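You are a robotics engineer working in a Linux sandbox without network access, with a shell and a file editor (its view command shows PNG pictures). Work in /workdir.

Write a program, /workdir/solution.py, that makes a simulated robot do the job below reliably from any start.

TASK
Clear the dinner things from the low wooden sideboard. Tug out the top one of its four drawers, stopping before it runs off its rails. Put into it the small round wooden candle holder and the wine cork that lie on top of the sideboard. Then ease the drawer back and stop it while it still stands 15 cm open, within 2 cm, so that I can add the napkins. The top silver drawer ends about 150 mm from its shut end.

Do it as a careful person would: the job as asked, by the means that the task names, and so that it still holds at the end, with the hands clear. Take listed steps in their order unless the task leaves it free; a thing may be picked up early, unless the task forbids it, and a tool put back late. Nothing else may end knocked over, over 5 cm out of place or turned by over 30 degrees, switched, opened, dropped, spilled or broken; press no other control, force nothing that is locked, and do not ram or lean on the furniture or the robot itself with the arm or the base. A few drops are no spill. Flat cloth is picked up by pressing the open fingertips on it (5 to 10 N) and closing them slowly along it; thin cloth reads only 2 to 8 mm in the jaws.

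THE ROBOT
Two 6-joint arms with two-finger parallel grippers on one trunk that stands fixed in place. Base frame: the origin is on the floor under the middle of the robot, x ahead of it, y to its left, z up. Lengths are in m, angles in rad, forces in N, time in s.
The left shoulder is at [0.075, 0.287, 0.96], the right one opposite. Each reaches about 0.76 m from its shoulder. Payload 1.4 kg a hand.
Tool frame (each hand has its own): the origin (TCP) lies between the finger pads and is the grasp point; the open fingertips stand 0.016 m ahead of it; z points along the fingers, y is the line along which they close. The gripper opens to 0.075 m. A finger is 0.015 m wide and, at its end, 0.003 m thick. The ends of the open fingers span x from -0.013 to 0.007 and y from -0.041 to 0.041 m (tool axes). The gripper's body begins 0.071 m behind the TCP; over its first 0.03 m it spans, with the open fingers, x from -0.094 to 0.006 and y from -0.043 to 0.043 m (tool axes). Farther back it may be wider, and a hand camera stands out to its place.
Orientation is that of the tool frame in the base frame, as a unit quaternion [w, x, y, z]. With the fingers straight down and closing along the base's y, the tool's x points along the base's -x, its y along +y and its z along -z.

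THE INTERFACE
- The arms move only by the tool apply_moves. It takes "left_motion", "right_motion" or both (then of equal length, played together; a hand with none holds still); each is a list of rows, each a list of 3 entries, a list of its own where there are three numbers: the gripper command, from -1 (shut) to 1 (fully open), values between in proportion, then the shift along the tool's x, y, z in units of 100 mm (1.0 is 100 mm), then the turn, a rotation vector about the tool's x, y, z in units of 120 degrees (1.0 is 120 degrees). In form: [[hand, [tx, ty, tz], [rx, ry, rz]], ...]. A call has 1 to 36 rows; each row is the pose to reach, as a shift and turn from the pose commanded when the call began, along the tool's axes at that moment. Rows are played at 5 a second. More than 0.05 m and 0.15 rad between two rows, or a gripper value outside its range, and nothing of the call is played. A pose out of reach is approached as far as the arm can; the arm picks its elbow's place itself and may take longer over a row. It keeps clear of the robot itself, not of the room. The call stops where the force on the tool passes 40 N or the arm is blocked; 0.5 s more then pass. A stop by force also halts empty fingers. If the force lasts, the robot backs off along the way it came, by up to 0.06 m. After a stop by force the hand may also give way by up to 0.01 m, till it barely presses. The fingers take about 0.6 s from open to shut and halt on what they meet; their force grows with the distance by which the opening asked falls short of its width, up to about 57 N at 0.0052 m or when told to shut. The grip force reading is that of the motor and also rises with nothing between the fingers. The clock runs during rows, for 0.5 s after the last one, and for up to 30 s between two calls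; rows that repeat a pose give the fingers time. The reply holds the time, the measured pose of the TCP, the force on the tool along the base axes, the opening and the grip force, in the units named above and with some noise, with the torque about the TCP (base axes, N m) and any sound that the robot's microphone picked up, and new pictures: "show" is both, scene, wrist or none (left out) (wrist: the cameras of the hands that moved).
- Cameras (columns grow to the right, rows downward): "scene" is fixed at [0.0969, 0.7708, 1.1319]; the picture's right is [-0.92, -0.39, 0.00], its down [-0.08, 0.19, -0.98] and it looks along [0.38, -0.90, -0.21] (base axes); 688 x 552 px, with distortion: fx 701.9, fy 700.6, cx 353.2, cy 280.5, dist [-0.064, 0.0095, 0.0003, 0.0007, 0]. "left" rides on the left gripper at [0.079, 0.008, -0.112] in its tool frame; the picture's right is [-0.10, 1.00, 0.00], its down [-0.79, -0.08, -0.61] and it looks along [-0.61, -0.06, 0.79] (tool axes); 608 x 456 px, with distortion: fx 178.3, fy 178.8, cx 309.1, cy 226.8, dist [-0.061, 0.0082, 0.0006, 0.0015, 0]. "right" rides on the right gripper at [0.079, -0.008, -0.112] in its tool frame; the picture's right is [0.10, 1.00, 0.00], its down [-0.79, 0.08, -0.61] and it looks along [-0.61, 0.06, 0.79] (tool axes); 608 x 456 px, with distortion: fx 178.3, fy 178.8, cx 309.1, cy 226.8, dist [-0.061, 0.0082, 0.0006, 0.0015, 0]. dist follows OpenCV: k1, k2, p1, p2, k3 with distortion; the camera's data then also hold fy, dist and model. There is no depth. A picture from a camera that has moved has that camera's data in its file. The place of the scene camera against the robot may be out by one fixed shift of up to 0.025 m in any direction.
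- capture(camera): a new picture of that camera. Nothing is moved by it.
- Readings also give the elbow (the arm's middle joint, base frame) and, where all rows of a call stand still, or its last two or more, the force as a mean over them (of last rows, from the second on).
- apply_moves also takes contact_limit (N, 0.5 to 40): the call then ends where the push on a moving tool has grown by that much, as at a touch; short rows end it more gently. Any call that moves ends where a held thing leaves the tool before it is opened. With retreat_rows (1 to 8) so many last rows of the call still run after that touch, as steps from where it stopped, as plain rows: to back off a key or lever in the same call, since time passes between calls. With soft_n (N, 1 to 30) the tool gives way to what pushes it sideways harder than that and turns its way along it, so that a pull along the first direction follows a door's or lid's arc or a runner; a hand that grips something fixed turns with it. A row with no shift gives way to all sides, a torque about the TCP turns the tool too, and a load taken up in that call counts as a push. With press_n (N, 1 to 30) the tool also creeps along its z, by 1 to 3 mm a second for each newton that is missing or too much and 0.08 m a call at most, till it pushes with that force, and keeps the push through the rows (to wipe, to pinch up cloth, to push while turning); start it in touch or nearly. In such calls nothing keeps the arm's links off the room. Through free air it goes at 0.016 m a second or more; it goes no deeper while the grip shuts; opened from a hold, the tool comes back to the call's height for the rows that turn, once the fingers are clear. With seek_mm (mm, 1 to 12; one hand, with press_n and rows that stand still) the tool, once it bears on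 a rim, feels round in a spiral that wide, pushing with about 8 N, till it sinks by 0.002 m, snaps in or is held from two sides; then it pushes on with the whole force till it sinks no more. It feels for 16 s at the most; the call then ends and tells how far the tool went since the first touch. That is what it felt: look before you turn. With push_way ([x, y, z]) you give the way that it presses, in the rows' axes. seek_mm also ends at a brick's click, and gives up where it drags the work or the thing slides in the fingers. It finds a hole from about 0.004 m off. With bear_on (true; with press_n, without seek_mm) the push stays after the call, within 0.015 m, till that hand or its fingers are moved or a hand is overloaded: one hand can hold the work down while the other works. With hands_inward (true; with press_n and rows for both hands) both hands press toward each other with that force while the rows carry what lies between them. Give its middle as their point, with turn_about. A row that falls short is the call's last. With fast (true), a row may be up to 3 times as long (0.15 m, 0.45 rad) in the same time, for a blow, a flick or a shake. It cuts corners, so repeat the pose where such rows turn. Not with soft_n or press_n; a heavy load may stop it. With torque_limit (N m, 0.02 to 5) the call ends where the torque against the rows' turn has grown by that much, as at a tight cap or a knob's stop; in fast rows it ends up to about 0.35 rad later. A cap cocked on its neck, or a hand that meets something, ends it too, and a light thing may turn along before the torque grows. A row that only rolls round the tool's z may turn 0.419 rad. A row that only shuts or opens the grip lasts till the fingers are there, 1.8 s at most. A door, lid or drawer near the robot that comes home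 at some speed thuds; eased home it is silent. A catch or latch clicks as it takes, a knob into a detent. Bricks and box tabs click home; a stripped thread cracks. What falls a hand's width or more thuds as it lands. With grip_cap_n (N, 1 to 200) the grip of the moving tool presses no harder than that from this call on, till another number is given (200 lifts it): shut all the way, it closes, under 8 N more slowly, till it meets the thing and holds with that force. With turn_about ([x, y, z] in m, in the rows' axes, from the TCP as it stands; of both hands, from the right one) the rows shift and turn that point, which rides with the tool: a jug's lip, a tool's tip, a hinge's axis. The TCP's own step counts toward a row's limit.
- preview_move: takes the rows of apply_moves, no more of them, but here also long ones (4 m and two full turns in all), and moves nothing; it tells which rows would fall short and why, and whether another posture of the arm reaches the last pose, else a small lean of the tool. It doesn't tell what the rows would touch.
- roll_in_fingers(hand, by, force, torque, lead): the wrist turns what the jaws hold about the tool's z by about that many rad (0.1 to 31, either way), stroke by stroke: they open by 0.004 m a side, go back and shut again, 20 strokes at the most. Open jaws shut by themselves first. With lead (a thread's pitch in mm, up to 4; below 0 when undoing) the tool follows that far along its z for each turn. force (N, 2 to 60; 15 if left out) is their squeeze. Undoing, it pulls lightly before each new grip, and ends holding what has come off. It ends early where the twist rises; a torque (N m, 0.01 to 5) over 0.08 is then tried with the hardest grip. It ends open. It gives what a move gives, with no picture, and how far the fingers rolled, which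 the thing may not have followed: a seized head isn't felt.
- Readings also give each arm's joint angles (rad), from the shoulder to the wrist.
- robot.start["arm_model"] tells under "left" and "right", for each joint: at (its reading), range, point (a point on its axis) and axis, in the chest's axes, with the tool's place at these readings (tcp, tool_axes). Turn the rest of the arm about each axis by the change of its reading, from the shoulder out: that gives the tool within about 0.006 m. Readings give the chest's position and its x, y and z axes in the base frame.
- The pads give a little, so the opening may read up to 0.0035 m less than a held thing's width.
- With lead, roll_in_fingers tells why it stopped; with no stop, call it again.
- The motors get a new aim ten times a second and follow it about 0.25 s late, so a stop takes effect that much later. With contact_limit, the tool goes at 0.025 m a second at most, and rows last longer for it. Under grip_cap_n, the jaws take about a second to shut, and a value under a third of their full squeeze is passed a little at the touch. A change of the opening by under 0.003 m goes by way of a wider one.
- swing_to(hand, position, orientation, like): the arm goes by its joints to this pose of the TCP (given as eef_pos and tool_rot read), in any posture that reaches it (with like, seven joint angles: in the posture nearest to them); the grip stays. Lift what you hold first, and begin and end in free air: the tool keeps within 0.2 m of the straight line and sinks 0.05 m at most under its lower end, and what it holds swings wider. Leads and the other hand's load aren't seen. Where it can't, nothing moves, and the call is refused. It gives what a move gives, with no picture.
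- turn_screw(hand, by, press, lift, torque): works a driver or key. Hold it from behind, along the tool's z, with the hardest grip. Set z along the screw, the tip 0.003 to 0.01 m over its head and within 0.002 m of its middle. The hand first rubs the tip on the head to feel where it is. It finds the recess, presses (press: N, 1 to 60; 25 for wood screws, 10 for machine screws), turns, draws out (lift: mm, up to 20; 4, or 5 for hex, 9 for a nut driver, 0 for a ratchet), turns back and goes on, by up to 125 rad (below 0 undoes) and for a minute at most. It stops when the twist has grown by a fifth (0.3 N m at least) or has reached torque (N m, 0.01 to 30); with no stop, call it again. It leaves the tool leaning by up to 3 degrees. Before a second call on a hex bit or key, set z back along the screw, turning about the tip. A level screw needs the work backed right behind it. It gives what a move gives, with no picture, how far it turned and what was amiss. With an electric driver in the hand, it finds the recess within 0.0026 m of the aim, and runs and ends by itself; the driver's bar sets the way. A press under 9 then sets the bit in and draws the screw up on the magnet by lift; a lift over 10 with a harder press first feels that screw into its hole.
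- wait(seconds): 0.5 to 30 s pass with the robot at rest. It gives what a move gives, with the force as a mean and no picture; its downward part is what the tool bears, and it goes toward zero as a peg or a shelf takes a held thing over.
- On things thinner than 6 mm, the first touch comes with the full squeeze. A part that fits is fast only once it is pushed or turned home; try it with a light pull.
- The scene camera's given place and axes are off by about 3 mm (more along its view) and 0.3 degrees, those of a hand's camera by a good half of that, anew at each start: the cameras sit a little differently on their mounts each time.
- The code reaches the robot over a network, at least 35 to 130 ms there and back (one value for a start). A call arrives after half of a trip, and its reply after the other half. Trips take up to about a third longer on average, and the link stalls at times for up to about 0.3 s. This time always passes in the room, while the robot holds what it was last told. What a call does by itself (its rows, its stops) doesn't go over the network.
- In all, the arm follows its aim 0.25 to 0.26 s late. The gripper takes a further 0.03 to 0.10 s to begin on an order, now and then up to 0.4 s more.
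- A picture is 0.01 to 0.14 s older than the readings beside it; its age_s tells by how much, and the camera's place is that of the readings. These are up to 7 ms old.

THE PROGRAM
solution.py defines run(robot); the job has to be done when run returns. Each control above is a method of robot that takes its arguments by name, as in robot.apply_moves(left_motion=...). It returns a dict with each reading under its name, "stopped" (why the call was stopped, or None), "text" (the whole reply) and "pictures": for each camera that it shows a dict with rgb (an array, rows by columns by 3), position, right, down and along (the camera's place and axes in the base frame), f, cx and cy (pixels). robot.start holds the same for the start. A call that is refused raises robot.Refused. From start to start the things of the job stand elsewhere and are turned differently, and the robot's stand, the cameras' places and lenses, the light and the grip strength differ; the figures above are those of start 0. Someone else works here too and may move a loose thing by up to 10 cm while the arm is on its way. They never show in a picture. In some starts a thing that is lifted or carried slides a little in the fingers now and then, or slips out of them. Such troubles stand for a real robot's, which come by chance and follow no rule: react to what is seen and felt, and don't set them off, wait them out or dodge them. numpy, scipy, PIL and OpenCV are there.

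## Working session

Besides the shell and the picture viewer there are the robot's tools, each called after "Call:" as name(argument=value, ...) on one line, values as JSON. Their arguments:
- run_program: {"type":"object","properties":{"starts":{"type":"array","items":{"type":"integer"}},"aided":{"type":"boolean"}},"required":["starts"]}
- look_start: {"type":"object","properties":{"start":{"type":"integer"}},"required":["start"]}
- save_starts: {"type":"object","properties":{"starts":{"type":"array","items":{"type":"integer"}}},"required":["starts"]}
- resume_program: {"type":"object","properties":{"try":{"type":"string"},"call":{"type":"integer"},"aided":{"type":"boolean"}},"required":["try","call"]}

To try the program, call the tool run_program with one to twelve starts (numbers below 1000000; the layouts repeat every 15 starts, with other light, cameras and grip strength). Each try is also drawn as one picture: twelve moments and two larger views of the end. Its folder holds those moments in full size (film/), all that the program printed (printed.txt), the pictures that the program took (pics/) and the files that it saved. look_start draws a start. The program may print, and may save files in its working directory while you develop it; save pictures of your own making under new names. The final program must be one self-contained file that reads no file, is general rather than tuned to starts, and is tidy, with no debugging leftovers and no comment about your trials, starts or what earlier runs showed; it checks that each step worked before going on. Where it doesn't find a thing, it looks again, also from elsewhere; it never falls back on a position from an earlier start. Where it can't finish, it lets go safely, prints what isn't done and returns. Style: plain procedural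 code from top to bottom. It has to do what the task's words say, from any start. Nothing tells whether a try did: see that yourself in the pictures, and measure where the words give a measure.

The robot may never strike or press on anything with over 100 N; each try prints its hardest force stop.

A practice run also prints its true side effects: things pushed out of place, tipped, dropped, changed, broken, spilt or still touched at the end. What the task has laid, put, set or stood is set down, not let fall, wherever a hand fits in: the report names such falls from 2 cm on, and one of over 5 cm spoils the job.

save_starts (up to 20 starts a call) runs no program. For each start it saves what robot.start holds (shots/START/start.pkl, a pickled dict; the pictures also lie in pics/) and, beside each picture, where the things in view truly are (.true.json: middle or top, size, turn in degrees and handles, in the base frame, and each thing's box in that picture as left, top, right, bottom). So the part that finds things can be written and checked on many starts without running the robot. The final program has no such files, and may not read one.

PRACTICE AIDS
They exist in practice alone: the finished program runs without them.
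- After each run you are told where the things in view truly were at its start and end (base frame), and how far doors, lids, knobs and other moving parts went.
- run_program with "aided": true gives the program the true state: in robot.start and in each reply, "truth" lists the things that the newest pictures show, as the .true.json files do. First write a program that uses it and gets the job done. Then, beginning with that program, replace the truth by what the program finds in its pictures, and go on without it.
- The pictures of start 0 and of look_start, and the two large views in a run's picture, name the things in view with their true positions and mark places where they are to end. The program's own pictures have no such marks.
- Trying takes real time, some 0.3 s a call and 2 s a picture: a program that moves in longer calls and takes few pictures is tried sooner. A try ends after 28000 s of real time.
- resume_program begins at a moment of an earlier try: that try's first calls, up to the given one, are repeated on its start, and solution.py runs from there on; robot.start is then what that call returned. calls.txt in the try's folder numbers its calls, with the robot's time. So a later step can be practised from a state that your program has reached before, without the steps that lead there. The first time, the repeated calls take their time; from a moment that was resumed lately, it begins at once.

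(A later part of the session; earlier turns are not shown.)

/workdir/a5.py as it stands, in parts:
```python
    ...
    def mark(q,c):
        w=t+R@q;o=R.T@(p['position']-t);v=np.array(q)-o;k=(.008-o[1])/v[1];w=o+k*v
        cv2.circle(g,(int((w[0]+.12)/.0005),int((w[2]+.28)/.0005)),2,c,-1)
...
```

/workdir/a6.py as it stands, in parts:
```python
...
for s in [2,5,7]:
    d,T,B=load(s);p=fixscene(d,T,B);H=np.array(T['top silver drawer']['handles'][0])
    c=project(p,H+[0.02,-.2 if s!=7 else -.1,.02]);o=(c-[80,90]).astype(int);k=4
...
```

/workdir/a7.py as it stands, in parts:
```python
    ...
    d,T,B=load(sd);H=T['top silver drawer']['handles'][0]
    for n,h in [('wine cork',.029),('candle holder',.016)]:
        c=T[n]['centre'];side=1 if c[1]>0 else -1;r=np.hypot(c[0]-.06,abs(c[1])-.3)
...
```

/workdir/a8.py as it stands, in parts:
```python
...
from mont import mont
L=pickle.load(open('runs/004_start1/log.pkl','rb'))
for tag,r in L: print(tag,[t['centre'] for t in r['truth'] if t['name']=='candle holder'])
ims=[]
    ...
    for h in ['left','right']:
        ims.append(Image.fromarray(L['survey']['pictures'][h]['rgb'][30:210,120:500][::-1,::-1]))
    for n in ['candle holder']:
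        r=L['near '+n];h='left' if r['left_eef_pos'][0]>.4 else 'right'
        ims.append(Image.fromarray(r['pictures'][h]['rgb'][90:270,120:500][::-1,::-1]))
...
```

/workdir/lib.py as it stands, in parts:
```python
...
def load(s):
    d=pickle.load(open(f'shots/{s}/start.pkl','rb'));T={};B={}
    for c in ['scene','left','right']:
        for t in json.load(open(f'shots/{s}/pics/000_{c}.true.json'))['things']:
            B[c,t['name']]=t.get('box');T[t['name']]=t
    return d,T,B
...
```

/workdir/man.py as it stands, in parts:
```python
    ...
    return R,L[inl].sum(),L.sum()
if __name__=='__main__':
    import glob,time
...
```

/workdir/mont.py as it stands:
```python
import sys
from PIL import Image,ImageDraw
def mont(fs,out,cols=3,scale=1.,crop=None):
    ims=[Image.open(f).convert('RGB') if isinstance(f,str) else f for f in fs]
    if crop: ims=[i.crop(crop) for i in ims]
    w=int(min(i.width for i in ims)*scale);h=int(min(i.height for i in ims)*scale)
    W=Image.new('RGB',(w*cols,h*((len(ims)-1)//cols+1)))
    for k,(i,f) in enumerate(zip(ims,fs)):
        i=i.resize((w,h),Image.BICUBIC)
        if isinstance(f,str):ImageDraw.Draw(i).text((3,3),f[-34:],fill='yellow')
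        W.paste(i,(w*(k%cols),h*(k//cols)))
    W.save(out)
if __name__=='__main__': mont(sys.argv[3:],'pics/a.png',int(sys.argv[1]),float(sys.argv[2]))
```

View /workdir/pics/a.png

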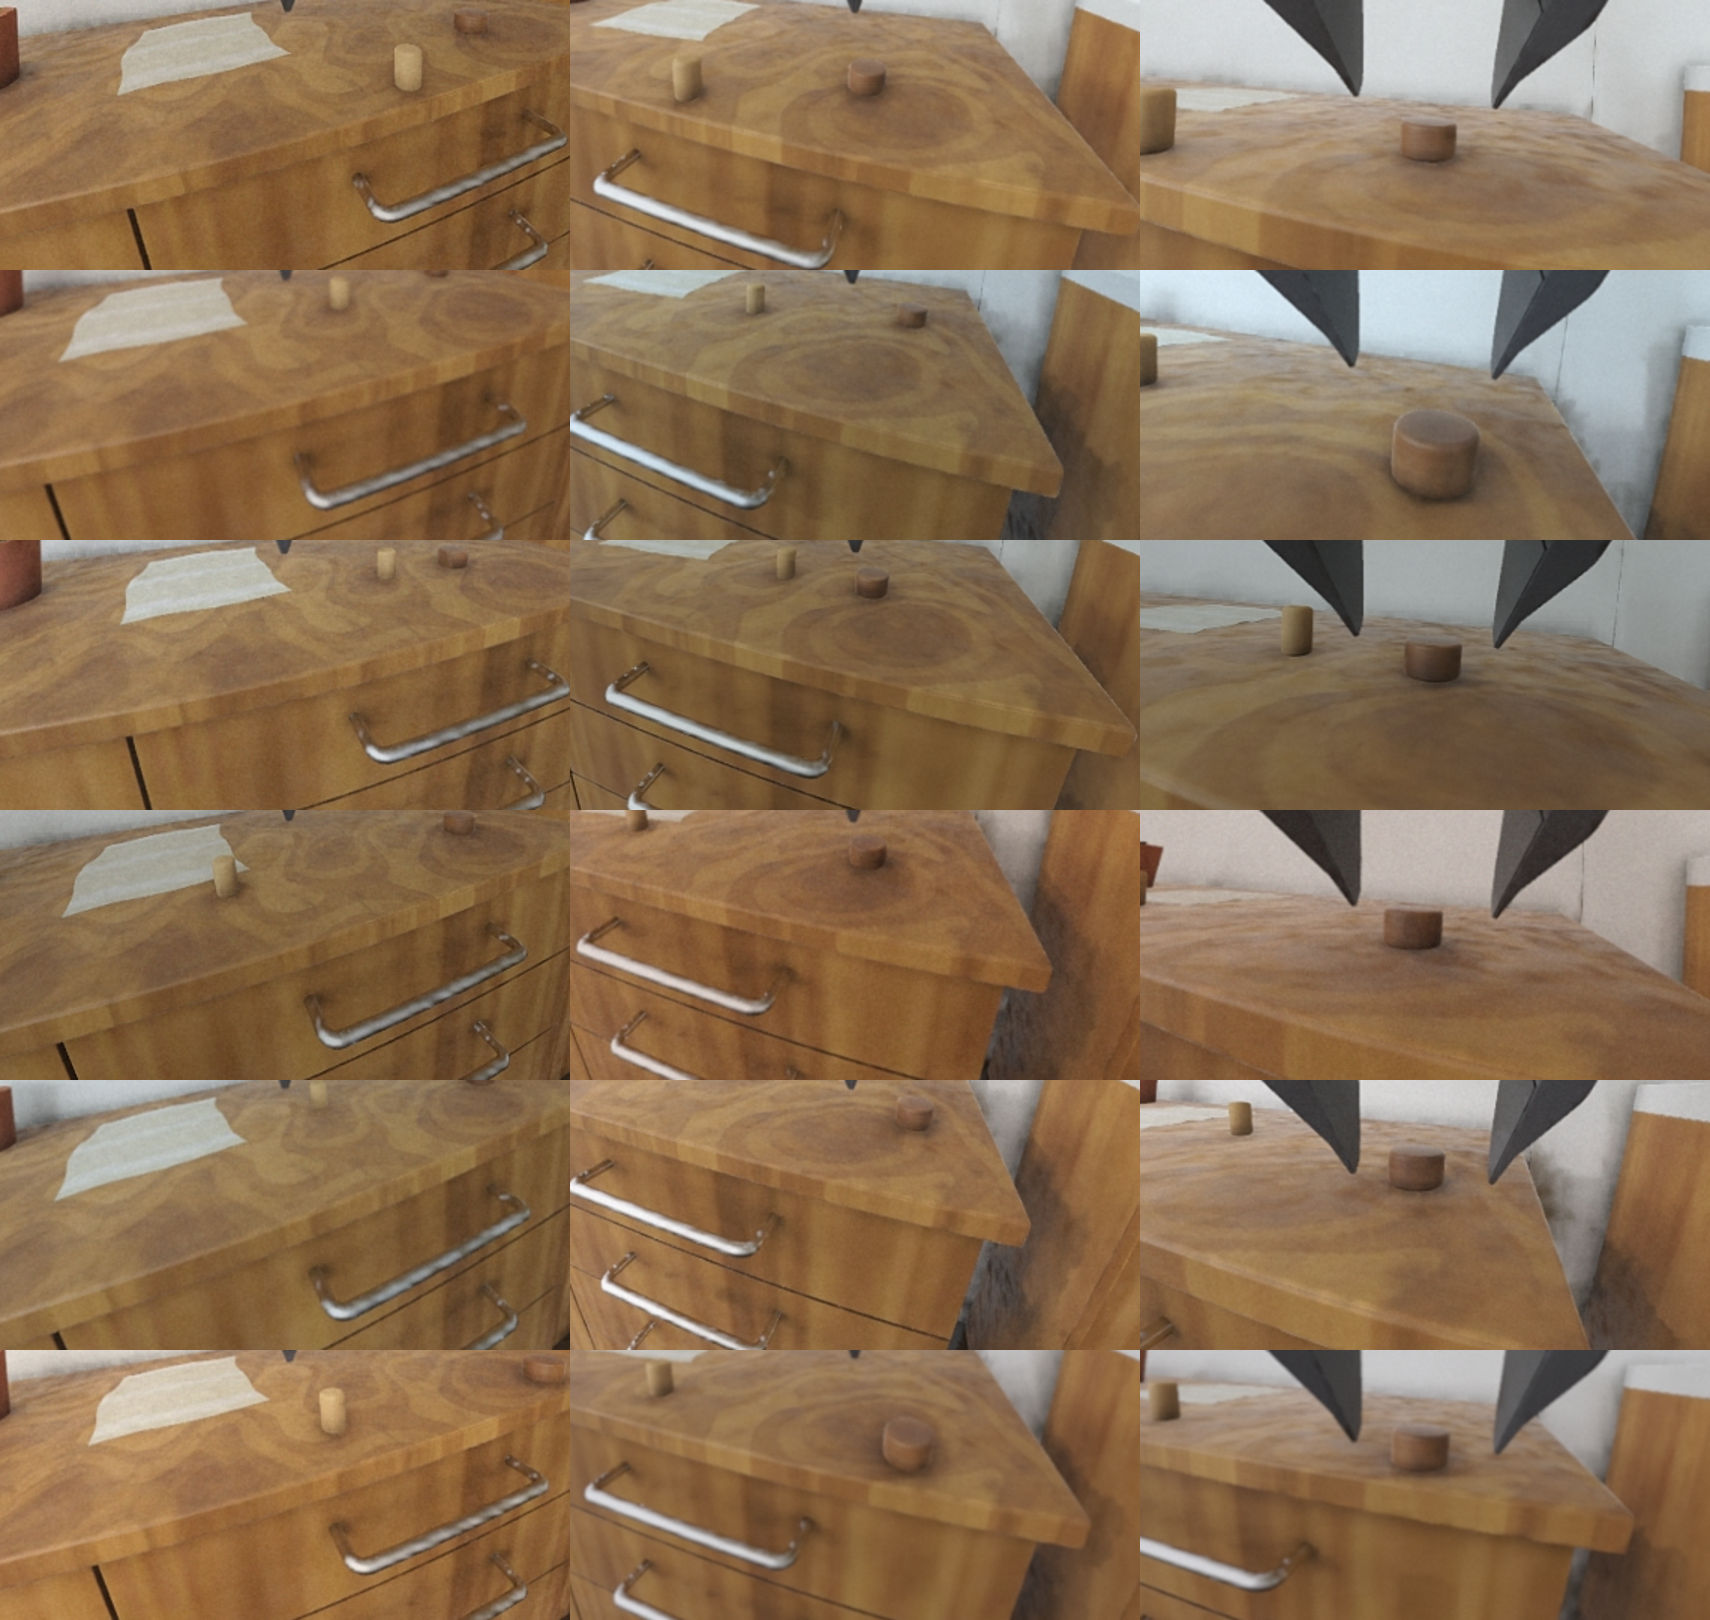

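```bash
cd /workdir; cat > see.py <<'E'
import cv2
import numpy as np
from scipy.optimize import least_squares
from scipy.spatial.transform import Rotation

X, Y, Z = np.eye(3)
BAR_HEIGHT, BAR_HALF, BAR_RADIUS = 0.75, 0.11, 0.006
THINGS = {
    "candle holder": {"radius": 0.021, "height": 0.025},
    "wine cork": {"radius": 0.012, "height": 0.040},
}
def unit(v):
    return v / (np.linalg.norm(v, axis=-1, keepdims=True) + 1e-12)
def grid(*axes):
    return np.stack(np.meshgrid(*axes, indexing="ij"), -1).reshape(-1, len(axes))
def span(half, step):
    return np.arange(-round(half / step), round(half / step) + 1) * step

def straight_edges(picture, on_hand):
    height, width = picture["rgb"].shape[:2]
    f, cx, cy = picture["f"], picture["cx"], picture["cy"]
    lens = np.array([[f, 0, cx], [0, picture["fy"], cy], [0, 0, 1]])
    ideal = np.array([[f, 0, cx + 50], [0, f, cy + 50], [0, 0, 1]])
    us, vs = cv2.initUndistortRectifyMap(lens, np.array(picture["dist"], float), None, ideal, (width + 100, height + 100), cv2.CV_32FC1)
    green = cv2.remap(np.ascontiguousarray(picture["rgb"][..., 1]), us, vs, cv2.INTER_LINEAR)
    found = cv2.createLineSegmentDetector(cv2.LSD_REFINE_STD, 0.8, 0.6, 1.0).detect(green)[0]
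    ends = np.zeros((0, 2, 2)) if found is None else found.reshape(-1, 2, 2)
    length = np.linalg.norm(ends[:, 0] - ends[:, 1], axis=1)
    column, row = np.clip(ends.mean(1), 0, [width + 99, height + 99]).astype(int).T
    u, v = us[row, column], vs[row, column]
    keep = (length > 14) & (u > 4) & (u < width - 5) & (v > 4) & (v < height - 5)
    if on_hand:
        below = (v - cy) / f + 0.18
        keep &= (below < 0) | (np.abs(u - cx) / f > np.minimum(0.8, 0.35 + 1.1 * below))
    rays = unit(np.concatenate([ends[keep] - ideal[:2, 2], np.full((keep.sum(), 2, 1), f)], 2))
    normals = np.cross(rays[:, 0], rays[:, 1])
    doubt = 0.003 + 0.35 / np.sqrt(length[keep] * np.linalg.norm(normals, axis=1) * f)
    return unit(normals), length[keep], doubt

def level(picture, tcp):
    axes = np.array([picture["right"], picture["down"], picture["along"]])
    normals, length, doubt = straight_edges(picture, True)
    normals = normals @ axes
    turns = np.radians(grid(*[span(9, 1.5)] * 3))
    misfit = np.abs(Rotation.from_rotvec(turns).as_matrix() @ normals.T).min(1)
    turn = turns[np.argmax(np.exp(-0.5 * misfit ** 2 / (doubt ** 2 + 0.015 ** 2)) @ length)]
    for scale in (2, 1):
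        turn = least_squares(lambda w: np.abs(Rotation.from_rotvec(w).apply(normals)).min(1) / doubt, turn, loss="arctan", f_scale=scale).x
    skew = Rotation.from_rotvec(turn).as_matrix()
    r, g, b = np.log(cv2.GaussianBlur(picture["rgb"].astype(np.float32), (0, 0), 0.6) + 8).transpose(2, 0, 1)
    return dict(picture, axes=axes @ skew.T, eye=tcp + skew @ (picture["position"] - tcp), skew=skew, tones=np.dstack([g, r - g, g - b]))

def project(view, points):
    local = (points - view["eye"]).astype(np.float32) @ view["axes"].T.astype(np.float32)
    depth = np.maximum(local[..., 2], 1e-3)
    x, y = np.clip(local[..., 0] / depth, -3, 3), np.clip(local[..., 1] / depth, -3, 3)
    k1, k2, p1, p2, k3 = map(float, view["dist"])
    rr = x * x + y * y
    gain = 1 + rr * (k1 + rr * (k2 + rr * k3))
    u = view["f"] * (x * gain + 2 * p1 * x * y + p2 * (rr + 2 * x * x)) + view["cx"]
    v = view["fy"] * (y * gain + p1 * (rr + 2 * y * y) + 2 * p2 * x * y) + view["cy"]
    return np.where(rr < 6, u, -1), v

def sample(view, points):
    u, v = project(view, points)
    height, width = view["tones"].shape[:2]
    seen = (u > 1) & (u < width - 2) & (v > 1) & (v < height - 2)
    tones = [cv2.remap(view["tones"], u[i:i + 30000], v[i:i + 30000], cv2.INTER_LINEAR) for i in range(0, len(u), 30000)]
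    return np.concatenate(tones), seen

def climb(score, start, steps, rounds=4):
    moves = grid(*[[-1, -0.5, 0, 0.5, 1]] * len(steps)) @ steps
    for shrink in (1, 1, 0.5, 0.25, 0.12)[:rounds + 1]:
        tries = start + shrink * moves
        values = score(tries)
        start = tries[np.argmax(values)]
    return start, values.max()

def view_axes(view, point):
    along = unit(point - view["eye"])
    side = unit(np.cross(Z, along))
    return np.array([along, side, np.cross(along, side)])

def bar_score(view, centres):
    along = np.r_[np.linspace(-0.1, 0.1, 15), -0.108, 0.108, -0.121, 0.121, -0.135, 0.135]
    weight = np.r_[np.full(15, 1 / 15), 0.1, 0.1, -0.1, -0.1, -0.1, -0.1]
    line = centres[:, None] + along[:, None] * Y
    sight = line - view["eye"]
    across = unit(np.cross(sight, Y)) * (BAR_RADIUS + 1.6 * np.linalg.norm(sight, axis=2, keepdims=True) / view["f"])
    colour = []
    for k in (-1, -0.25, 0.25, 1):
        tones, seen = sample(view, line + k * across)
        colour.append((tones[..., 1] + tones[..., 2]) * seen)
    middle = (colour[1] + colour[2]) / 2
    ridge = 0.5 * np.minimum(colour[0], colour[3]) + 0.25 * (colour[0] + colour[3]) - middle
    return np.tanh(np.maximum(ridge, 0) / 0.5) @ weight

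def thing_features(view, thing, centres, axes, coarse=False):
    bevel = 0.003
    radius, half = thing["radius"] - bevel, thing["height"] / 2 - bevel
    sight = (centres - view["eye"])[:, None]
    axis = np.broadcast_to(axes, centres.shape)[:, None]
    side = unit(np.cross(axis, sight))
    away = np.cross(side, axis)
    lengthwise = np.linspace(-0.9, 0.9, 6)[:, None] * half * axis
    angle = np.radians(np.linspace(35, 145, 6))[:, None]
    points, normals = [], []
    for sign in (-1, 1):
        points.append(sign * radius * side + lengthwise)
        normals.append(np.broadcast_to(sign * side, lengthwise.shape))
    for sign in (-1, 1):
        out = away * np.where(-sign * (sight * axis).sum(2, keepdims=True) > half, 1, -1)
        rim = sign * half * axis + radius * (np.cos(angle) * side + np.sin(angle) * out)
        normal = unit(np.cross(np.cos(angle) * out - np.sin(angle) * side, sight + rim))
        points.append(rim)
        normals.append(normal * np.sign((normal * rim).sum(2, keepdims=True)))
    normals = np.concatenate(normals, 1)
    outline = centres[:, None] + np.concatenate(points, 1) + bevel * normals
    gap = np.maximum(1.3 * np.linalg.norm(sight, axis=2, keepdims=True) / view["f"], 0.003 * coarse)
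    inner, _ = sample(view, outline - gap * normals)
    outer, seen = sample(view, outline + gap * normals)
    step = (inner - outer).reshape(len(centres), 8, 3, 3).mean(2)
    body, _ = sample(view, centres[:, None] + 0.6 * np.concatenate(points, 1)[:, ::2])
    return step, body, seen.all(1)
E
cat > t1.py <<'E'
from see import *
import pickle,glob,time
np.set_printoptions(precision=2,suppress=True,linewidth=200)
def views(pat='runs/004_*'):
    for d in sorted(glob.glob(pat)):
        for tag,r in pickle.load(open(d+'/log.pkl','rb')):
            T={t['name']:t for t in r['truth']}
            for h in ['left','right']:
                if h in r['pictures']: yield d[9:],tag,h,r,T
if __name__=='__main__':
  for d,tag,h,r,T in views():
    if tag not in('park','handle','survey'):continue
    v=level(r['pictures'][h],np.array(r[h+'_eef_pos']));H=np.array(T['top silver drawer']['handles'][0])
    t=time.time()
    G=grid(np.arange(.3,.85,.005),span(.35,.012),[.75]) if tag=='park' else H+grid(span(.03,.003),span(.03,.01),span(.03,.003))
    sc=bar_score(v,G);b=G[np.argmax(sc)];far=np.abs(G[:,0]-b[0])>.04
    al=unit((b-v['eye'])*[1,0,1])
    c,val=climb(lambda c:bar_score(v,c),b,np.array([al*.01,Y*.006,np.cross(al,Y)*.003]))
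    print(d,tag,h[0],(b-H)*1000,((c-H)*1000).round(),round(val,2),sc[far].max().round(2) if far.any() else '',end=' | ' if h=='left' and tag!='handle' else '\n')
E
python3 t1.py
```

```text
start0 park l [-5.  2.  0.] [-3.  2. -1.] 0.73 0.44 | start0 park r [-5.  2.  0.] [ 1.  1. -7.] 0.92 0.58
start0 handle r [12.  0. -9.] [ 13.   3. -11.] 1.04 0.71
start0 survey l [  9. -10. -15.] [ 11. -12. -18.] 1.02  | start0 survey r [ 18.  10. -30.] [ 15.   8. -24.] 1.07 0.13
start1 park l [ 5. -2.  0.] [ 20. -13. -24.] 0.84 0.46 | start1 park r [-5. -2.  0.] [ 10.  15. -20.] 0.97 0.62
start1 handle l [  6. -10.  -6.] [  7. -10.  -8.] 1.03 
start1 survey l [  9. -10. -12.] [ 12. -12. -18.] 1.05  | start1 survey r [  9.  10. -24.] [ 13.  17. -30.] 1.06 
start11 park l [ 0. -2.  0.] [ 15. -13. -20.] 0.88 0.47 | start11 park r [10. 10.  0.] [14. 19. -9.] 0.97 0.54
start11 handle l [ 0.  0. -6.] [  3.  -2. -11.] 1.03 
start11 survey l [  6. -10. -12.] [ 10. -13. -18.] 1.03  | start11 survey r [ 6. 30.  3.] [ 5. 27.  5.] 1.02 
start12 park l [0. 2. 0.] [ 10. -14. -11.] 0.8 0.49 | start12 park r [0. 2. 0.] [ 16.  10. -16.] 0.89 0.59
start12 handle r [ 9.  0. -9.] [ 11.   1. -12.] 1.01 
start12 survey l [  6. -20. -15.] [ 10. -25. -21.] 1.0  | start12 survey r [ 15.  10. -18.] [ 16.  12. -19.] 1.05 0.09
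start13 park l [0. 0. 0.] [ 11. -10.  -9.] 0.77 0.42 | start13 park r [10.  0.  0.] [-5. -5. 11.] 0.88 0.59
start13 handle l [  3. -10.  -6.] [ 5. -7. -9.] 1.05 
start13 survey l [ 12. -20. -18.] [ 12. -19. -17.] 1.02 0.08 | start13 survey r [ 3. 10.  0.] [ 7. 17. -6.] 1.04 
start14 park l [0. 0. 0.] [ 7. -2. -5.] 0.8 0.46 | start14 park r [0. 0. 0.] [10.  6. -9.] 0.89 0.61
start14 handle l [  6. -10.  -3.] [ 9. -7. -7.] 1.03 
start14 survey l [ 15. -20. -24.] [ 13. -14. -20.] 1.04 0.11 | start14 survey r [  9.  20. -15.] [  8.  18. -12.] 1.05 
start2 park l [-5.  0.  0.] [-2.  1. -1.] 0.7 0.45 | start2 park r [-5.  0.  0.] [-5. -3. -0.] 0.85 0.62
start2 handle l [  9.   0. -12.] [ 11.  -0. -15.] 1.02 
start2 survey l [ 12. -10. -21.] [ 12. -11. -21.] 1.01 0.1 | start2 survey r [ 3. 10. -9.] [  6.  13. -15.] 1.05 
start3 park l [0. 2. 0.] [ 12. -14. -14.] 0.79 0.44 | start3 park r [0. 2. 0.] [11.  5. -9.] 0.91 0.57
start3 handle r [12. 10.  3.] [11.  7.  3.] 1.02 0.11
start3 survey l [  9. -10. -15.] [ 16. -19. -26.] 1.02  | start3 survey r [ 9. 10. -9.] [ 11.  12. -13.] 1.07 
start4 park l [-5.  2.  0.] [-1. -3. -4.] 0.8 0.43 | start4 park r [-10. -10.   0.] [  7.   5. -14.] 0.9 0.56
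start4 handle r [ 18. -10.  -6.] [ 18. -10.  -6.] 1.03 0.72
start4 survey l [ 12. -10. -21.] [ 15. -17. -27.] 1.03 0.07 | start4 survey r [  6.   0. -21.] [  8.   4. -24.] 1.05 
start6 park l [  0. -12.   0.] [ 11. -13.  -8.] 0.82 0.48 | start6 park r [-5.  0.  0.] [ 4.  2. -8.] 0.83 0.63
start6 handle l [  0. -10.   3.] [ 0. -8.  3.] 1.02 
start6 survey l [  9. -20. -15.] [  7. -16. -13.] 1.0  | start6 survey r [ 12.  10. -24.] [ 12.  10. -23.] 1.07 0.12
start7 park l [0. 0. 0.] [ 9. -4. -9.] 0.85 0.42 | start7 park r [0. 0. 0.] [ 9.  2. -6.] 0.88 0.57
start7 handle l [ 6.  0. -3.] [11. -6. -9.] 1.04 
start7 survey l [ 12. -10. -18.] [ 13. -14. -21.] 1.02 0.08 | start7 survey r [ 6. 10. -6.] [  9.  13. -12.] 1.05 
start8 park l [ 0. -2.  0.] [ 18.  -6. -14.] 0.79 0.5 | start8 park r [ 5. 10.  0.] [-0.  3.  4.] 0.93 0.63
start8 handle l [  6. -10. -12.] [  4.  -7. -10.] 1.05 
start8 survey l [ 12. -10. -15.] [ 18. -20. -24.] 1.03 0.07 | start8 survey r [ 6. 20. -3.] [ 8. 25. -8.] 1.04 
```

```bash
cd /workdir; python3 - <<'E'
s=open('see.py').read()
a=s.index('def bar_score');b=s.index('def thing_features')
s=s[:a]+'''def bar_score(view, centres):
    bend = 0.014
    angle = np.radians(np.r_[-80, -60, -40, np.zeros(14), 40, 60, 80])[:, None]
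    straight = np.r_[-1, -1, -1, np.linspace(-1, 1, 14), 1, 1, 1][:, None] * (BAR_HALF - bend)
    line = centres[:, None] + (straight + bend * np.sin(angle)) * Y + bend * (1 - np.cos(angle)) * X
    sight = line - view["eye"]
    across = unit(np.cross(sight, np.cos(angle) * Y + np.sin(angle) * X))
    pixel = np.linalg.norm(sight, axis=2, keepdims=True) / view["f"]
    edges = []
    for sign in (-1, 1):
        inner, _ = sample(view, line + sign * across * np.maximum(0.7 * BAR_RADIUS - 1.2 * pixel, 0))
        outer, seen = sample(view, line + sign * across * (BAR_RADIUS + 1.2 * pixel))
        edges.append(np.maximum((outer - inner)[..., 1:].sum(2), 0) * seen)
    return np.tanh(np.sqrt(edges[0] * edges[1]) / 0.7).mean(1)

'''+s[b:]
open('see.py','w').write(s)
E
sed -i 's/span(.35,.012)/span(.35,.008)/' t1.py; time python3 t1.py
```

```text
start0 park l [-5.  2.  0.] [ 12.  -9. -15.] 0.52 0.29 | start0 park r [-10.  -6.   0.] [-8. -3.  0.] 0.58 0.4
start0 handle r [ 6.  0. -6.] [ 6. -2. -4.] 0.57 
start0 survey l [ 3.  0. -6.] [-1.  3.  1.] 0.68  | start0 survey r [ 6.  0. -9.] [ 1. -5. -1.] 0.72 
start1 park l [ 0. -2.  0.] [-3.  3.  7.] 0.57 0.35 | start1 park r [-5. -2.  0.] [-5. -2. -1.] 0.6 0.41
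start1 handle l [-3.  0.  3.] [-2. -0.  3.] 0.6 
start1 survey l [ 3.  0. -3.] [-3.  3.  7.] 0.69  | start1 survey r [ 0.  0. -9.] [-3. -6. -3.] 0.7 
start11 park l [ 0. -2.  0.] [-4.  3.  5.] 0.6 0.35 | start11 park r [ 5. 14.  0.] [-3. -0. 14.] 0.6 0.35
start11 handle l [ 18.  10. -30.] [ 16.   9. -28.] 0.6 0.4
start11 survey l [ 0.  0. -3.] [-6.  4.  7.] 0.67  | start11 survey r [-6. 10. 21.] [-7.  8. 25.] 0.65 
start12 park l [ 0. -6.  0.] [-0. -6. -1.] 0.53 0.33 | start12 park r [-5. -6.  0.] [-9. -7.  5.] 0.53 0.39
start12 handle r [ 3.  0. -3.] [ 4. -1. -5.] 0.56 
start12 survey l [-3.  0.  3.] [ 0. -4. -4.] 0.67  | start12 survey r [3. 0. 3.] [ 3. -1.  3.] 0.68 
start13 park l [0. 0. 0.] [-0. -2.  1.] 0.52 0.29 | start13 park r [5. 0. 0.] [-12.  -7.  17.] 0.51 0.38
start13 handle l [ 0.  0. -3.] [-3.  1.  2.] 0.61 
start13 survey l [0. 0. 3.] [-0. -1.  4.] 0.7  | start13 survey r [-6.  0. 18.] [-6.  1. 17.] 0.68 
start14 park l [0. 0. 0.] [ 1.  1. -1.] 0.56 0.33 | start14 park r [0. 0. 0.] [ 10.   6. -10.] 0.55 0.39
start14 handle l [3. 0. 0.] [ 2. -2. -0.] 0.6 
start14 survey l [0. 0. 0.] [-3.  3.  6.] 0.68  | start14 survey r [-6.  0. 12.] [-5.  1. 10.] 0.68 
start2 park l [-5.  0.  0.] [ 11.  -6. -13.] 0.47 0.31 | start2 park r [-5.  0.  0.] [-7. -4.  0.] 0.5 0.38
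start2 handle l [ 18.  10. -21.] [ 3.  5. -6.] 0.6 0.38
start2 survey l [ 3.  0. -9.] [-0.  4. -2.] 0.68  | start2 survey r [-3.  0.  0.] [-6. -2.  4.] 0.67 
start3 park l [0. 2. 0.] [ 4. -3. -6.] 0.55 0.34 | start3 park r [0. 2. 0.] [-8. -5.  9.] 0.59 0.38
start3 handle r [21.  0. -6.] [14.  2. -0.] 0.55 0.4
start3 survey l [ 3.  0. -6.] [-1.  4.  1.] 0.68  | start3 survey r [0. 0. 6.] [-2. -2.  9.] 0.72 
start4 park l [-5.  2.  0.] [-10.   2.   3.] 0.51 0.31 | start4 park r [-10.  -6.   0.] [  3.   2. -11.] 0.53 0.36
start4 handle r [ 27. -20. -15.] [  9. -13.   1.] 0.59 0.39
start4 survey l [ 3.  0. -9.] [ 4.  2. -9.] 0.67  | start4 survey r [ -6. -10.   0.] [-4. -8. -4.] 0.7 
start6 park l [ 0. -8.  0.] [ 3. -6. -2.] 0.54 0.34 | start6 park r [-5.  0.  0.] [ 1.  2. -6.] 0.46 0.38
start6 handle l [3. 0. 0.] [ 6.  0. -5.] 0.59 
start6 survey l [-6.  0.  9.] [-7.  0. 11.] 0.67  | start6 survey r [ -3. -10.   3.] [-3. -7.  0.] 0.71 
start7 park l [0. 0. 0.] [ 7. -5. -8.] 0.55 0.32 | start7 park r [0. 0. 0.] [ 7.  3. -4.] 0.55 0.39
start7 handle l [ 30.  10. -30.] [ 16.   6. -15.] 0.6 0.47
start7 survey l [0. 0. 0.] [-3.  4.  5.] 0.68  | start7 survey r [-3.  0.  9.] [-4. -1.  9.] 0.68 
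start8 park l [ 0. -2.  0.] [ 0. -0.  1.] 0.55 0.35 | start8 park r [5. 6. 0.] [-3.  1.  6.] 0.57 0.42
start8 handle l [ 3.  0. -9.] [  9.   0. -17.] 0.61 
start8 survey l [0. 0. 6.] [-0. -0.  5.] 0.68  | start8 survey r [-3. 10. 12.] [-5.  6. 16.] 0.69 
real	0m5.268s
user	0m9.167s
sys	0m0.238s
```

```bash
cd /workdir; cat > t2.py <<'E'
from t1 import *
from mont import mont
from PIL import Image
def edge(v,th,c,coarse=False):
    st,body,seen=thing_features(v,th,c,Z,coarse)
    e=np.linalg.norm(st*[1,3,1.5],axis=2);e=e/(e+.15)
    return np.exp(np.log(e+.05).mean(1))*seen
ims=[]
for d,tag,h,r,T in views():
    if tag in('start','park','handle') or r[h+'_eef_pos'][0]<.4:continue
    v=level(r['pictures'][h],np.array(r[h+'_eef_pos']));H=np.array(T['top silver drawer']['handles'][0])
    W,ok=sample(v,(H+grid(np.arange(.04,.3,.01),span(.25,.01),[.075]))[:,None]);wood=np.median(W[ok],0)
    for n,th in THINGS.items():
        if tag!='survey' and n not in tag:continue
        c0=np.array(T[n]['centre']);A=view_axes(v,c0)
        G=c0+grid(span(.016,.008),span(.024,.002),span(.03,.002))@A
        sc=edge(v,th,G,True);c,val=climb(lambda c:edge(v,th,c),G[np.argmax(sc)],A*[[.012],[.003],[.003]])
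        st,body,_=thing_features(v,th,c[None],Z)
        G=H+grid(np.arange(.03,.36,.004),np.arange(-.32,.4,.004),[c[2]-H[2]]);G=G[np.linalg.norm(G-c,axis=1)>.03]
        sc=edge(v,th,G);f=G[np.argmax(sc)];fb=thing_features(v,th,f[None],Z)[1]
        print(n[:4],tag[:4],d[5:],h[0],((c-c0)*1000).round().astype(int),'%.2f'%val,np.median(body[0],0)-wood,body[0].std(0),'| %.2f'%sc.max(),np.median(fb[0],0)-wood,wood)
E
time python3 t2.py | sort
```

```text
cand far  0 r [ 29   1 -19] 0.62 [-0.32  0.12  0.07] [0.18 0.04 0.05] | 0.49 [ 0.07 -0.01 -0.01] [4.96 0.16 0.2 ]
cand far  1 r [ 19   3 -19] 0.63 [-0.36  0.11  0.06] [0.2  0.05 0.07] | 0.51 [ 0.47 -0.19 -0.22] [4.94 0.12 0.2 ]
cand far  11 r [21 12  1] 0.63 [-0.41  0.13  0.04] [0.19 0.03 0.05] | 0.60 [-0.66 -0.15 -0.23] [5.01 0.19 0.24]
cand far  12 r [ 33  12 -17] 0.67 [-0.44  0.11  0.01] [0.25 0.03 0.03] | 0.56 [ 0.08 -0.01  0.06] [4.92 0.18 0.24]
cand far  13 r [22  6 -6] 0.58 [-0.3   0.13  0.1 ] [0.18 0.04 0.06] | 0.58 [-0.06 -0.02 -0.06] [4.96 0.19 0.22]
cand far  14 r [-2  1  1] 0.63 [-0.4   0.12  0.03] [0.22 0.04 0.05] | 0.73 [-0.84  0.22  0.01] [4.92 0.17 0.24]
cand far  2 r [ 25   9 -29] 0.58 [-0.41  0.16  0.12] [0.19 0.03 0.04] | 0.68 [-0.62 -0.13 -0.16] [4.8  0.2  0.25]
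cand far  3 r [16  2 -4] 0.65 [-0.4   0.1  -0.02] [0.24 0.04 0.04] | 0.49 [ 0.09 -0.03 -0.09] [4.82 0.17 0.27]
cand far  4 r [ 13  -2 -20] 0.61 [-0.29  0.11  0.08] [0.25 0.04 0.06] | 0.54 [-0.16  0.04  0.07] [4.88 0.13 0.19]
cand far  6 l [ 19 -17  -7] 0.67 [-0.36  0.12  0.04] [0.17 0.03 0.05] | 0.46 [ 0.22 -0.04  0.06] [4.89 0.18 0.25]
cand far  7 l [ 7 -6 -5] 0.64 [-0.26  0.13  0.07] [0.13 0.05 0.06] | 0.69 [ 0.18 -0.14 -0.19] [4.95 0.18 0.23]
cand far  8 r [22 17  0] 0.66 [-0.46  0.11  0.04] [0.23 0.03 0.03] | 0.67 [-0.14  0.03  0.11] [4.85 0.24 0.26]
cand near 0 r [ 24   1 -14] 0.74 [-0.52  0.15  0.1 ] [0.15 0.03 0.04] | 0.55 [-0.18  0.06  0.21] [5.08 0.12 0.13]
cand near 1 r [  9   0 -12] 0.60 [-0.42  0.14  0.08] [0.14 0.06 0.09] | 0.59 [-0.07  0.02  0.14] [5.04 0.09 0.14]
cand near 11 r [17 12  6] 0.71 [-0.61  0.13  0.04] [0.14 0.01 0.04] | 0.63 [-0.17  0.04  0.18] [5.03 0.16 0.17]
cand near 12 r [26  7 -8] 0.76 [-0.57  0.13  0.07] [0.21 0.02 0.04] | 0.67 [-0.47  0.01  0.06] [5.04 0.14 0.16]
cand near 13 r [13  5 -1] 0.68 [-0.58  0.16  0.14] [0.19 0.02 0.02] | 0.64 [-0.39  0.1   0.21] [4.96 0.15 0.14]
cand near 14 r [ 20   4 -11] 0.68 [-0.62  0.14  0.1 ] [0.17 0.03 0.05] | 0.68 [-0.38  0.1   0.21] [5.   0.13 0.16]
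cand near 2 r [ 11   4 -20] 0.65 [-0.58  0.19  0.15] [0.17 0.02 0.02] | 0.60 [-0.73 -0.09 -0.11] [4.9  0.16 0.17]
cand near 3 r [19  2 -4] 0.74 [-0.54  0.12  0.02] [0.21 0.02 0.05] | 0.67 [ 0.16 -0.07 -0.12] [4.75 0.13 0.2 ]
cand near 4 r [ 14  -1 -23] 0.69 [-0.67  0.15  0.15] [0.21 0.02 0.02] | 0.60 [-0.61 -0.1  -0.1 ] [4.92 0.09 0.11]
cand near 6 l [  5 -13   5] 0.82 [-0.42  0.13  0.05] [0.1  0.02 0.04] | 0.53 [-0.33  0.11  0.04] [4.84 0.14 0.18]
cand near 7 l [ 12  -8 -10] 0.72 [-0.46  0.16  0.11] [0.15 0.03 0.03] | 0.62 [-0.61 -0.11 -0.14] [4.99 0.14 0.15]
cand near 8 r [11 13  7] 0.82 [-0.67  0.13  0.06] [0.22 0.04 0.04] | 0.59 [-0.52  0.13  0.21] [4.93 0.19 0.17]
cand surv 0 l [ 31 -32 -25] 0.71 [-0.32  0.11  0.03] [0.12 0.04 0.03] | 0.55 [ 0.26 -0.07  0.  ] [4.81 0.22 0.32]
cand surv 0 r [ 7 -2 -7] 0.61 [-0.2   0.08  0.02] [0.18 0.04 0.06] | 0.52 [ 0.19 -0.1  -0.16] [4.94 0.19 0.26]
cand surv 1 l [ 35 -32 -17] 0.76 [-0.36  0.1  -0.02] [0.09 0.03 0.04] | 0.64 [-0.32  0.07 -0.01] [4.82 0.24 0.32]
cand surv 1 r [ 42  -4 -32] 0.68 [-0.48  0.11  0.03] [0.18 0.02 0.03] | 0.49 [-0.27  0.04 -0.  ] [4.9  0.12 0.21]
cand surv 11 l [ 3 -5 -2] 0.72 [-0.37  0.1  -0.03] [0.11 0.03 0.04] | 0.58 [-0.41  0.1  -0.01] [4.85 0.18 0.29]
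cand surv 11 r [ 36  13 -11] 0.60 [-0.42  0.11 -0.01] [0.14 0.03 0.03] | 0.58 [-0.63 -0.18 -0.3 ] [4.95 0.21 0.28]
cand surv 12 l [ 19 -21 -17] 0.64 [-0.34  0.11  0.03] [0.12 0.03 0.04] | 0.49 [-0.16  0.04 -0.05] [4.75 0.17 0.28]
cand surv 12 r [14  2 -7] 0.63 [-0.3   0.08 -0.03] [0.26 0.04 0.04] | 0.60 [-0.12  0.01 -0.03] [4.83 0.21 0.29]
cand surv 13 l [-11  13   1] 0.66 [-0.33  0.11  0.02] [0.12 0.03 0.05] | 0.61 [-0.26  0.09  0.01] [4.92 0.25 0.34]
cand surv 13 r [9 5 3] 0.57 [-0.26  0.07 -0.03] [0.06 0.03 0.07] | 0.53 [-0.61 -0.16 -0.27] [4.85 0.22 0.28]
cand surv 14 l [  7 -12   0] 0.63 [-0.25  0.08 -0.01] [0.07 0.03 0.07] | 0.59 [-0.45  0.11  0.02] [4.87 0.2  0.31]
cand surv 14 r [ 6  5 -3] 0.64 [-0.26  0.08  0.02] [0.14 0.04 0.07] | 0.64 [-0.24  0.04 -0.05] [4.87 0.2  0.29]
cand surv 2 l [ 25 -25 -30] 0.62 [-0.34  0.12  0.05] [0.15 0.03 0.03] | 0.49 [ 0.23 -0.06  0.01] [4.95 0.23 0.29]
cand surv 2 r [  8   7 -13] 0.60 [-0.31  0.1  -0.  ] [0.18 0.04 0.06] | 0.61 [ 0.07 -0.01  0.04] [4.73 0.22 0.3 ]
cand surv 3 l [ 34 -29 -23] 0.74 [-0.36  0.09 -0.01] [0.13 0.03 0.05] | 0.58 [ 0.08 -0.03 -0.06] [4.85 0.2  0.28]
cand surv 3 r [ 27   2 -11] 0.64 [-0.41  0.1  -0.05] [0.25 0.04 0.04] | 0.50 [-0.02 -0.02 -0.06] [4.75 0.18 0.29]
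cand surv 4 l [ 28 -23 -28] 0.65 [-0.3   0.12  0.04] [0.1  0.03 0.04] | 0.54 [ 0.2  -0.04  0.03] [4.9  0.2  0.28]
cand surv 4 r [ 17  -1 -22] 0.59 [-0.26  0.08 -0.01] [0.22 0.03 0.06] | 0.55 [ 0.01 -0.    0.  ] [4.79 0.16 0.25]
cand surv 6 l [ 12 -13  -5] 0.61 [-0.23  0.09  0.01] [0.13 0.03 0.05] | 0.50 [-0.49 -0.19 -0.3 ] [4.81 0.21 0.3 ]
cand surv 6 r [ 34  18 -39] 0.66 [-0.61  0.12  0.04] [0.15 0.01 0.01] | 0.57 [-0.15  0.02  0.06] [4.77 0.23 0.28]
cand surv 7 l [-12   8   6] 0.57 [-0.23  0.11  0.03] [0.13 0.04 0.05] | 0.53 [-0.07  0.07  0.17] [4.89 0.2  0.29]
cand surv 7 r [ 29  28 -24] 0.66 [-0.63  0.12  0.01] [0.23 0.03 0.03] | 0.52 [-0.53  0.09  0.04] [4.89 0.21 0.29]
cand surv 8 l [ 31 -34 -20] 0.69 [-0.3   0.09  0.  ] [0.07 0.03 0.06] | 0.58 [ 0.22 -0.08 -0.03] [4.73 0.21 0.32]
cand surv 8 r [16 10  0] 0.62 [-0.35  0.08 -0.01] [0.19 0.04 0.07] | 0.66 [ 0.44 -0.19 -0.24] [4.81 0.27 0.32]
wine far  0 r [ 1 -3 -3] 0.61 [0.03 0.   0.11] [0.19 0.04 0.04] | 0.48 [ 0.18 -0.16 -0.21] [5.03 0.17 0.23]
wine far  1 l [ 7 -5 -1] 0.72 [ 0.22 -0.07 -0.03] [0.08 0.02 0.02] | 0.61 [-0.2   0.07 -0.04] [4.86 0.25 0.35]
wine far  11 l [ 7 -4 -3] 0.72 [ 0.24 -0.06 -0.03] [0.09 0.02 0.03] | 0.61 [-0.41  0.06 -0.05] [4.69 0.2  0.33]
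wine far  12 l [11 -8  0] 0.61 [ 0.16 -0.03  0.06] [0.07 0.02 0.01] | 0.56 [-0.03 -0.01 -0.04] [4.78 0.15 0.24]
wine far  13 l [ 24 -13  -5] 0.62 [ 0.17 -0.03  0.04] [0.07 0.02 0.02] | 0.66 [-0.29  0.1  -0.01] [4.94 0.23 0.3 ]
wine far  14 l [28 -4 -9] 0.59 [ 0.21 -0.03  0.05] [0.07 0.02 0.01] | 0.65 [-0.44  0.09 -0.01] [4.95 0.17 0.26]
wine far  2 l [ 17 -10 -13] 0.64 [ 0.16 -0.02  0.06] [0.08 0.02 0.01] | 0.44 [-0.25  0.1   0.03] [5.11 0.21 0.25]
wine far  3 r [-7  0  6] 0.64 [-0.05  0.01  0.05] [0.18 0.03 0.02] | 0.53 [ 0.1  -0.04 -0.11] [4.77 0.17 0.27]
wine far  4 l [ 44  -3 -28] 0.58 [ 0.14 -0.02  0.06] [0.08 0.02 0.02] | 0.56 [-0.3   0.11  0.06] [5.02 0.18 0.24]
wine far  6 l [22 -8 -3] 0.55 [ 0.2  -0.03  0.05] [0.09 0.02 0.02] | 0.59 [-0.38 -0.17 -0.24] [4.83 0.19 0.26]
wine far  7 r [-2  1  4] 0.67 [-0.1   0.02  0.1 ] [0.19 0.03 0.03] | 0.53 [ 0.13 -0.04 -0.11] [4.94 0.2  0.25]
wine far  8 l [17 -5 -5] 0.61 [ 0.14 -0.03  0.04] [0.11 0.02 0.03] | 0.64 [-0.16  0.06 -0.01] [4.83 0.19 0.29]
wine near 0 r [ 9  1 -7] 0.66 [-0.11  0.04  0.18] [0.16 0.03 0.02] | 0.57 [-0.84 -0.09 -0.12] [5.   0.13 0.14]
wine near 1 l [ 7 -5  0] 0.61 [ 0.19 -0.04  0.03] [0.06 0.01 0.01] | 0.61 [ 0.34 -0.18 -0.25] [4.79 0.23 0.3 ]
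wine near 11 l [-6 -2  4] 0.63 [ 0.15 -0.03  0.04] [0.05 0.01 0.02] | 0.58 [ 0.38 -0.19 -0.25] [4.82 0.17 0.26]
wine near 12 l [ 9 -6  4] 0.73 [ 0.09 -0.    0.12] [0.05 0.01 0.01] | 0.54 [ 0.12 -0.01  0.12] [4.85 0.13 0.17]
wine near 13 l [ 10 -10   2] 0.58 [0.07 0.   0.11] [0.07 0.02 0.02] | 0.62 [-0.3   0.09  0.06] [4.94 0.2  0.24]
wine near 14 l [0 1 5] 0.65 [ 0.1  -0.    0.11] [0.07 0.02 0.02] | 0.60 [-0.57 -0.14 -0.2 ] [4.92 0.14 0.21]
wine near 2 l [20 -8 -9] 0.69 [0.04 0.02 0.16] [0.07 0.01 0.01] | 0.51 [0.08 0.01 0.14] [5.13 0.17 0.16]
wine near 3 r [2 4 5] 0.75 [-0.12  0.04  0.12] [0.19 0.03 0.01] | 0.56 [-0.86  0.23 -0.  ] [4.85 0.13 0.19]
wine near 4 l [ 17   2 -11] 0.56 [0.07 0.02 0.12] [0.08 0.02 0.02] | 0.62 [-0.25  0.09  0.05] [4.93 0.15 0.18]
wine near 6 l [ 8 -6  4] 0.60 [ 0.12 -0.    0.1 ] [0.09 0.02 0.02] | 0.54 [ 0.39 -0.16 -0.16] [4.96 0.16 0.21]
wine near 7 r [3 4 4] 0.81 [-0.19  0.07  0.18] [0.2  0.04 0.02] | 0.65 [-0.48  0.11  0.2 ] [5.   0.16 0.15]
wine near 8 l [ 8 -3  2] 0.72 [0.06 0.   0.11] [0.1  0.02 0.03] | 0.60 [-0.62 -0.13 -0.19] [4.85 0.16 0.21]
wine surv 0 l [10 -6 -9] 0.78 [ 0.25 -0.06  0.01] [0.05 0.02 0.02] | 0.59 [-0.59 -0.15 -0.27] [4.81 0.22 0.32]
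wine surv 0 r [ 18   8 -24] 0.59 [-0.24  0.04  0.07] [0.22 0.03 0.02] | 0.50 [-0.54  0.11  0.04] [4.94 0.19 0.26]
wine surv 1 l [ 22  -8 -10] 0.65 [ 0.21 -0.06  0.  ] [0.07 0.01 0.02] | 0.62 [-0.52 -0.18 -0.3 ] [4.82 0.24 0.32]
wine surv 1 r [-16 -15  -4] 0.62 [-0.15  0.01  0.06] [0.17 0.02 0.03] | 0.59 [-0.07 -0.02 -0.07] [4.9  0.12 0.21]
wine surv 11 l [ 31 -14 -10] 0.56 [ 0.16 -0.03  0.02] [0.07 0.01 0.02] | 0.62 [-0.33  0.08 -0.07] [4.85 0.18 0.29]
wine surv 11 r [38 36 -4] 0.67 [-0.23  0.02  0.06] [0.13 0.02 0.02] | 0.63 [-0.63 -0.17 -0.29] [4.95 0.21 0.28]
wine surv 12 l [ 9 -8 -2] 0.69 [ 0.24 -0.05  0.  ] [0.07 0.01 0.01] | 0.61 [-0.55 -0.18 -0.3 ] [4.75 0.17 0.28]
wine surv 12 r [ 2 -4  2] 0.61 [ 0.05 -0.02  0.05] [0.2  0.03 0.02] | 0.61 [-0.79  0.22 -0.03] [4.83 0.21 0.29]
wine surv 13 l [ 6 -4  1] 0.73 [ 0.21 -0.05 -0.  ] [0.09 0.03 0.02] | 0.59 [-0.5  -0.18 -0.3 ] [4.92 0.25 0.34]
wine surv 13 r [-6 -1 12] 0.68 [-0.12  0.    0.05] [0.18 0.03 0.02] | 0.55 [-0.63 -0.18 -0.3 ] [4.85 0.22 0.28]
wine surv 14 l [ 30  -4 -14] 0.66 [ 0.25 -0.06  0.01] [0.07 0.02 0.02] | 0.62 [-0.28  0.07 -0.06] [4.87 0.2  0.31]
wine surv 14 r [ 6 13 -4] 0.74 [-0.14  0.01  0.05] [0.19 0.03 0.02] | 0.64 [-0.   -0.06 -0.12] [4.87 0.2  0.29]
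wine surv 2 l [ 20  -4 -15] 0.67 [ 0.24 -0.06  0.01] [0.07 0.02 0.01] | 0.52 [-0.29  0.11  0.  ] [4.95 0.23 0.29]
wine surv 2 r [-6 -3 -3] 0.63 [-0.15  0.01  0.06] [0.18 0.03 0.01] | 0.54 [ 0.12 -0.02 -0.05] [4.73 0.22 0.3 ]
wine surv 3 l [ 41 -20 -21] 0.65 [ 0.2  -0.04  0.01] [0.08 0.01 0.01] | 0.60 [-0.32  0.09 -0.03] [4.85 0.2  0.28]
wine surv 3 r [12  4 -1] 0.60 [-0.03 -0.01  0.05] [0.19 0.03 0.02] | 0.65 [-0.67 -0.19 -0.29] [4.75 0.18 0.29]
wine surv 4 l [ 15   2 -14] 0.68 [ 0.19 -0.04  0.01] [0.1  0.02 0.03] | 0.51 [-0.29  0.11  0.03] [4.9  0.2  0.28]
wine surv 4 r [ 32  31 -30] 0.76 [-0.34  0.04  0.09] [0.14 0.01 0.01] | 0.56 [-0.66  0.09 -0.01] [4.79 0.16 0.25]
wine surv 6 l [23 -5 -8] 0.60 [ 0.24 -0.05  0.  ] [0.07 0.02 0.02] | 0.57 [-0.5  -0.21 -0.31] [4.81 0.21 0.3 ]
wine surv 6 r [ 34  30 -26] 0.75 [-0.25  0.04  0.09] [0.15 0.02 0.01] | 0.58 [-0.08  0.01  0.08] [4.77 0.23 0.28]
wine surv 7 l [ 21 -12  -9] 0.64 [ 0.17 -0.05  0.02] [0.07 0.01 0.02] | 0.54 [-0.51 -0.17 -0.29] [4.89 0.2  0.29]
wine surv 7 r [ 7  5 -1] 0.66 [ 0.02 -0.01  0.06] [0.19 0.04 0.02] | 0.63 [-0.62 -0.16 -0.28] [4.89 0.21 0.29]
wine surv 8 l [ 29  -1 -12] 0.67 [ 0.17 -0.05 -0.  ] [0.12 0.03 0.03] | 0.60 [-0.54 -0.17 -0.3 ] [4.73 0.21 0.32]
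wine surv 8 r [27 43 -7] 0.81 [-0.3   0.04  0.05] [0.2  0.03 0.01] | 0.67 [ 0.02 -0.02  0.05] [4.81 0.27 0.32]
real	0m13.520s
user	0m18.764s
sys	0m1.059s
```

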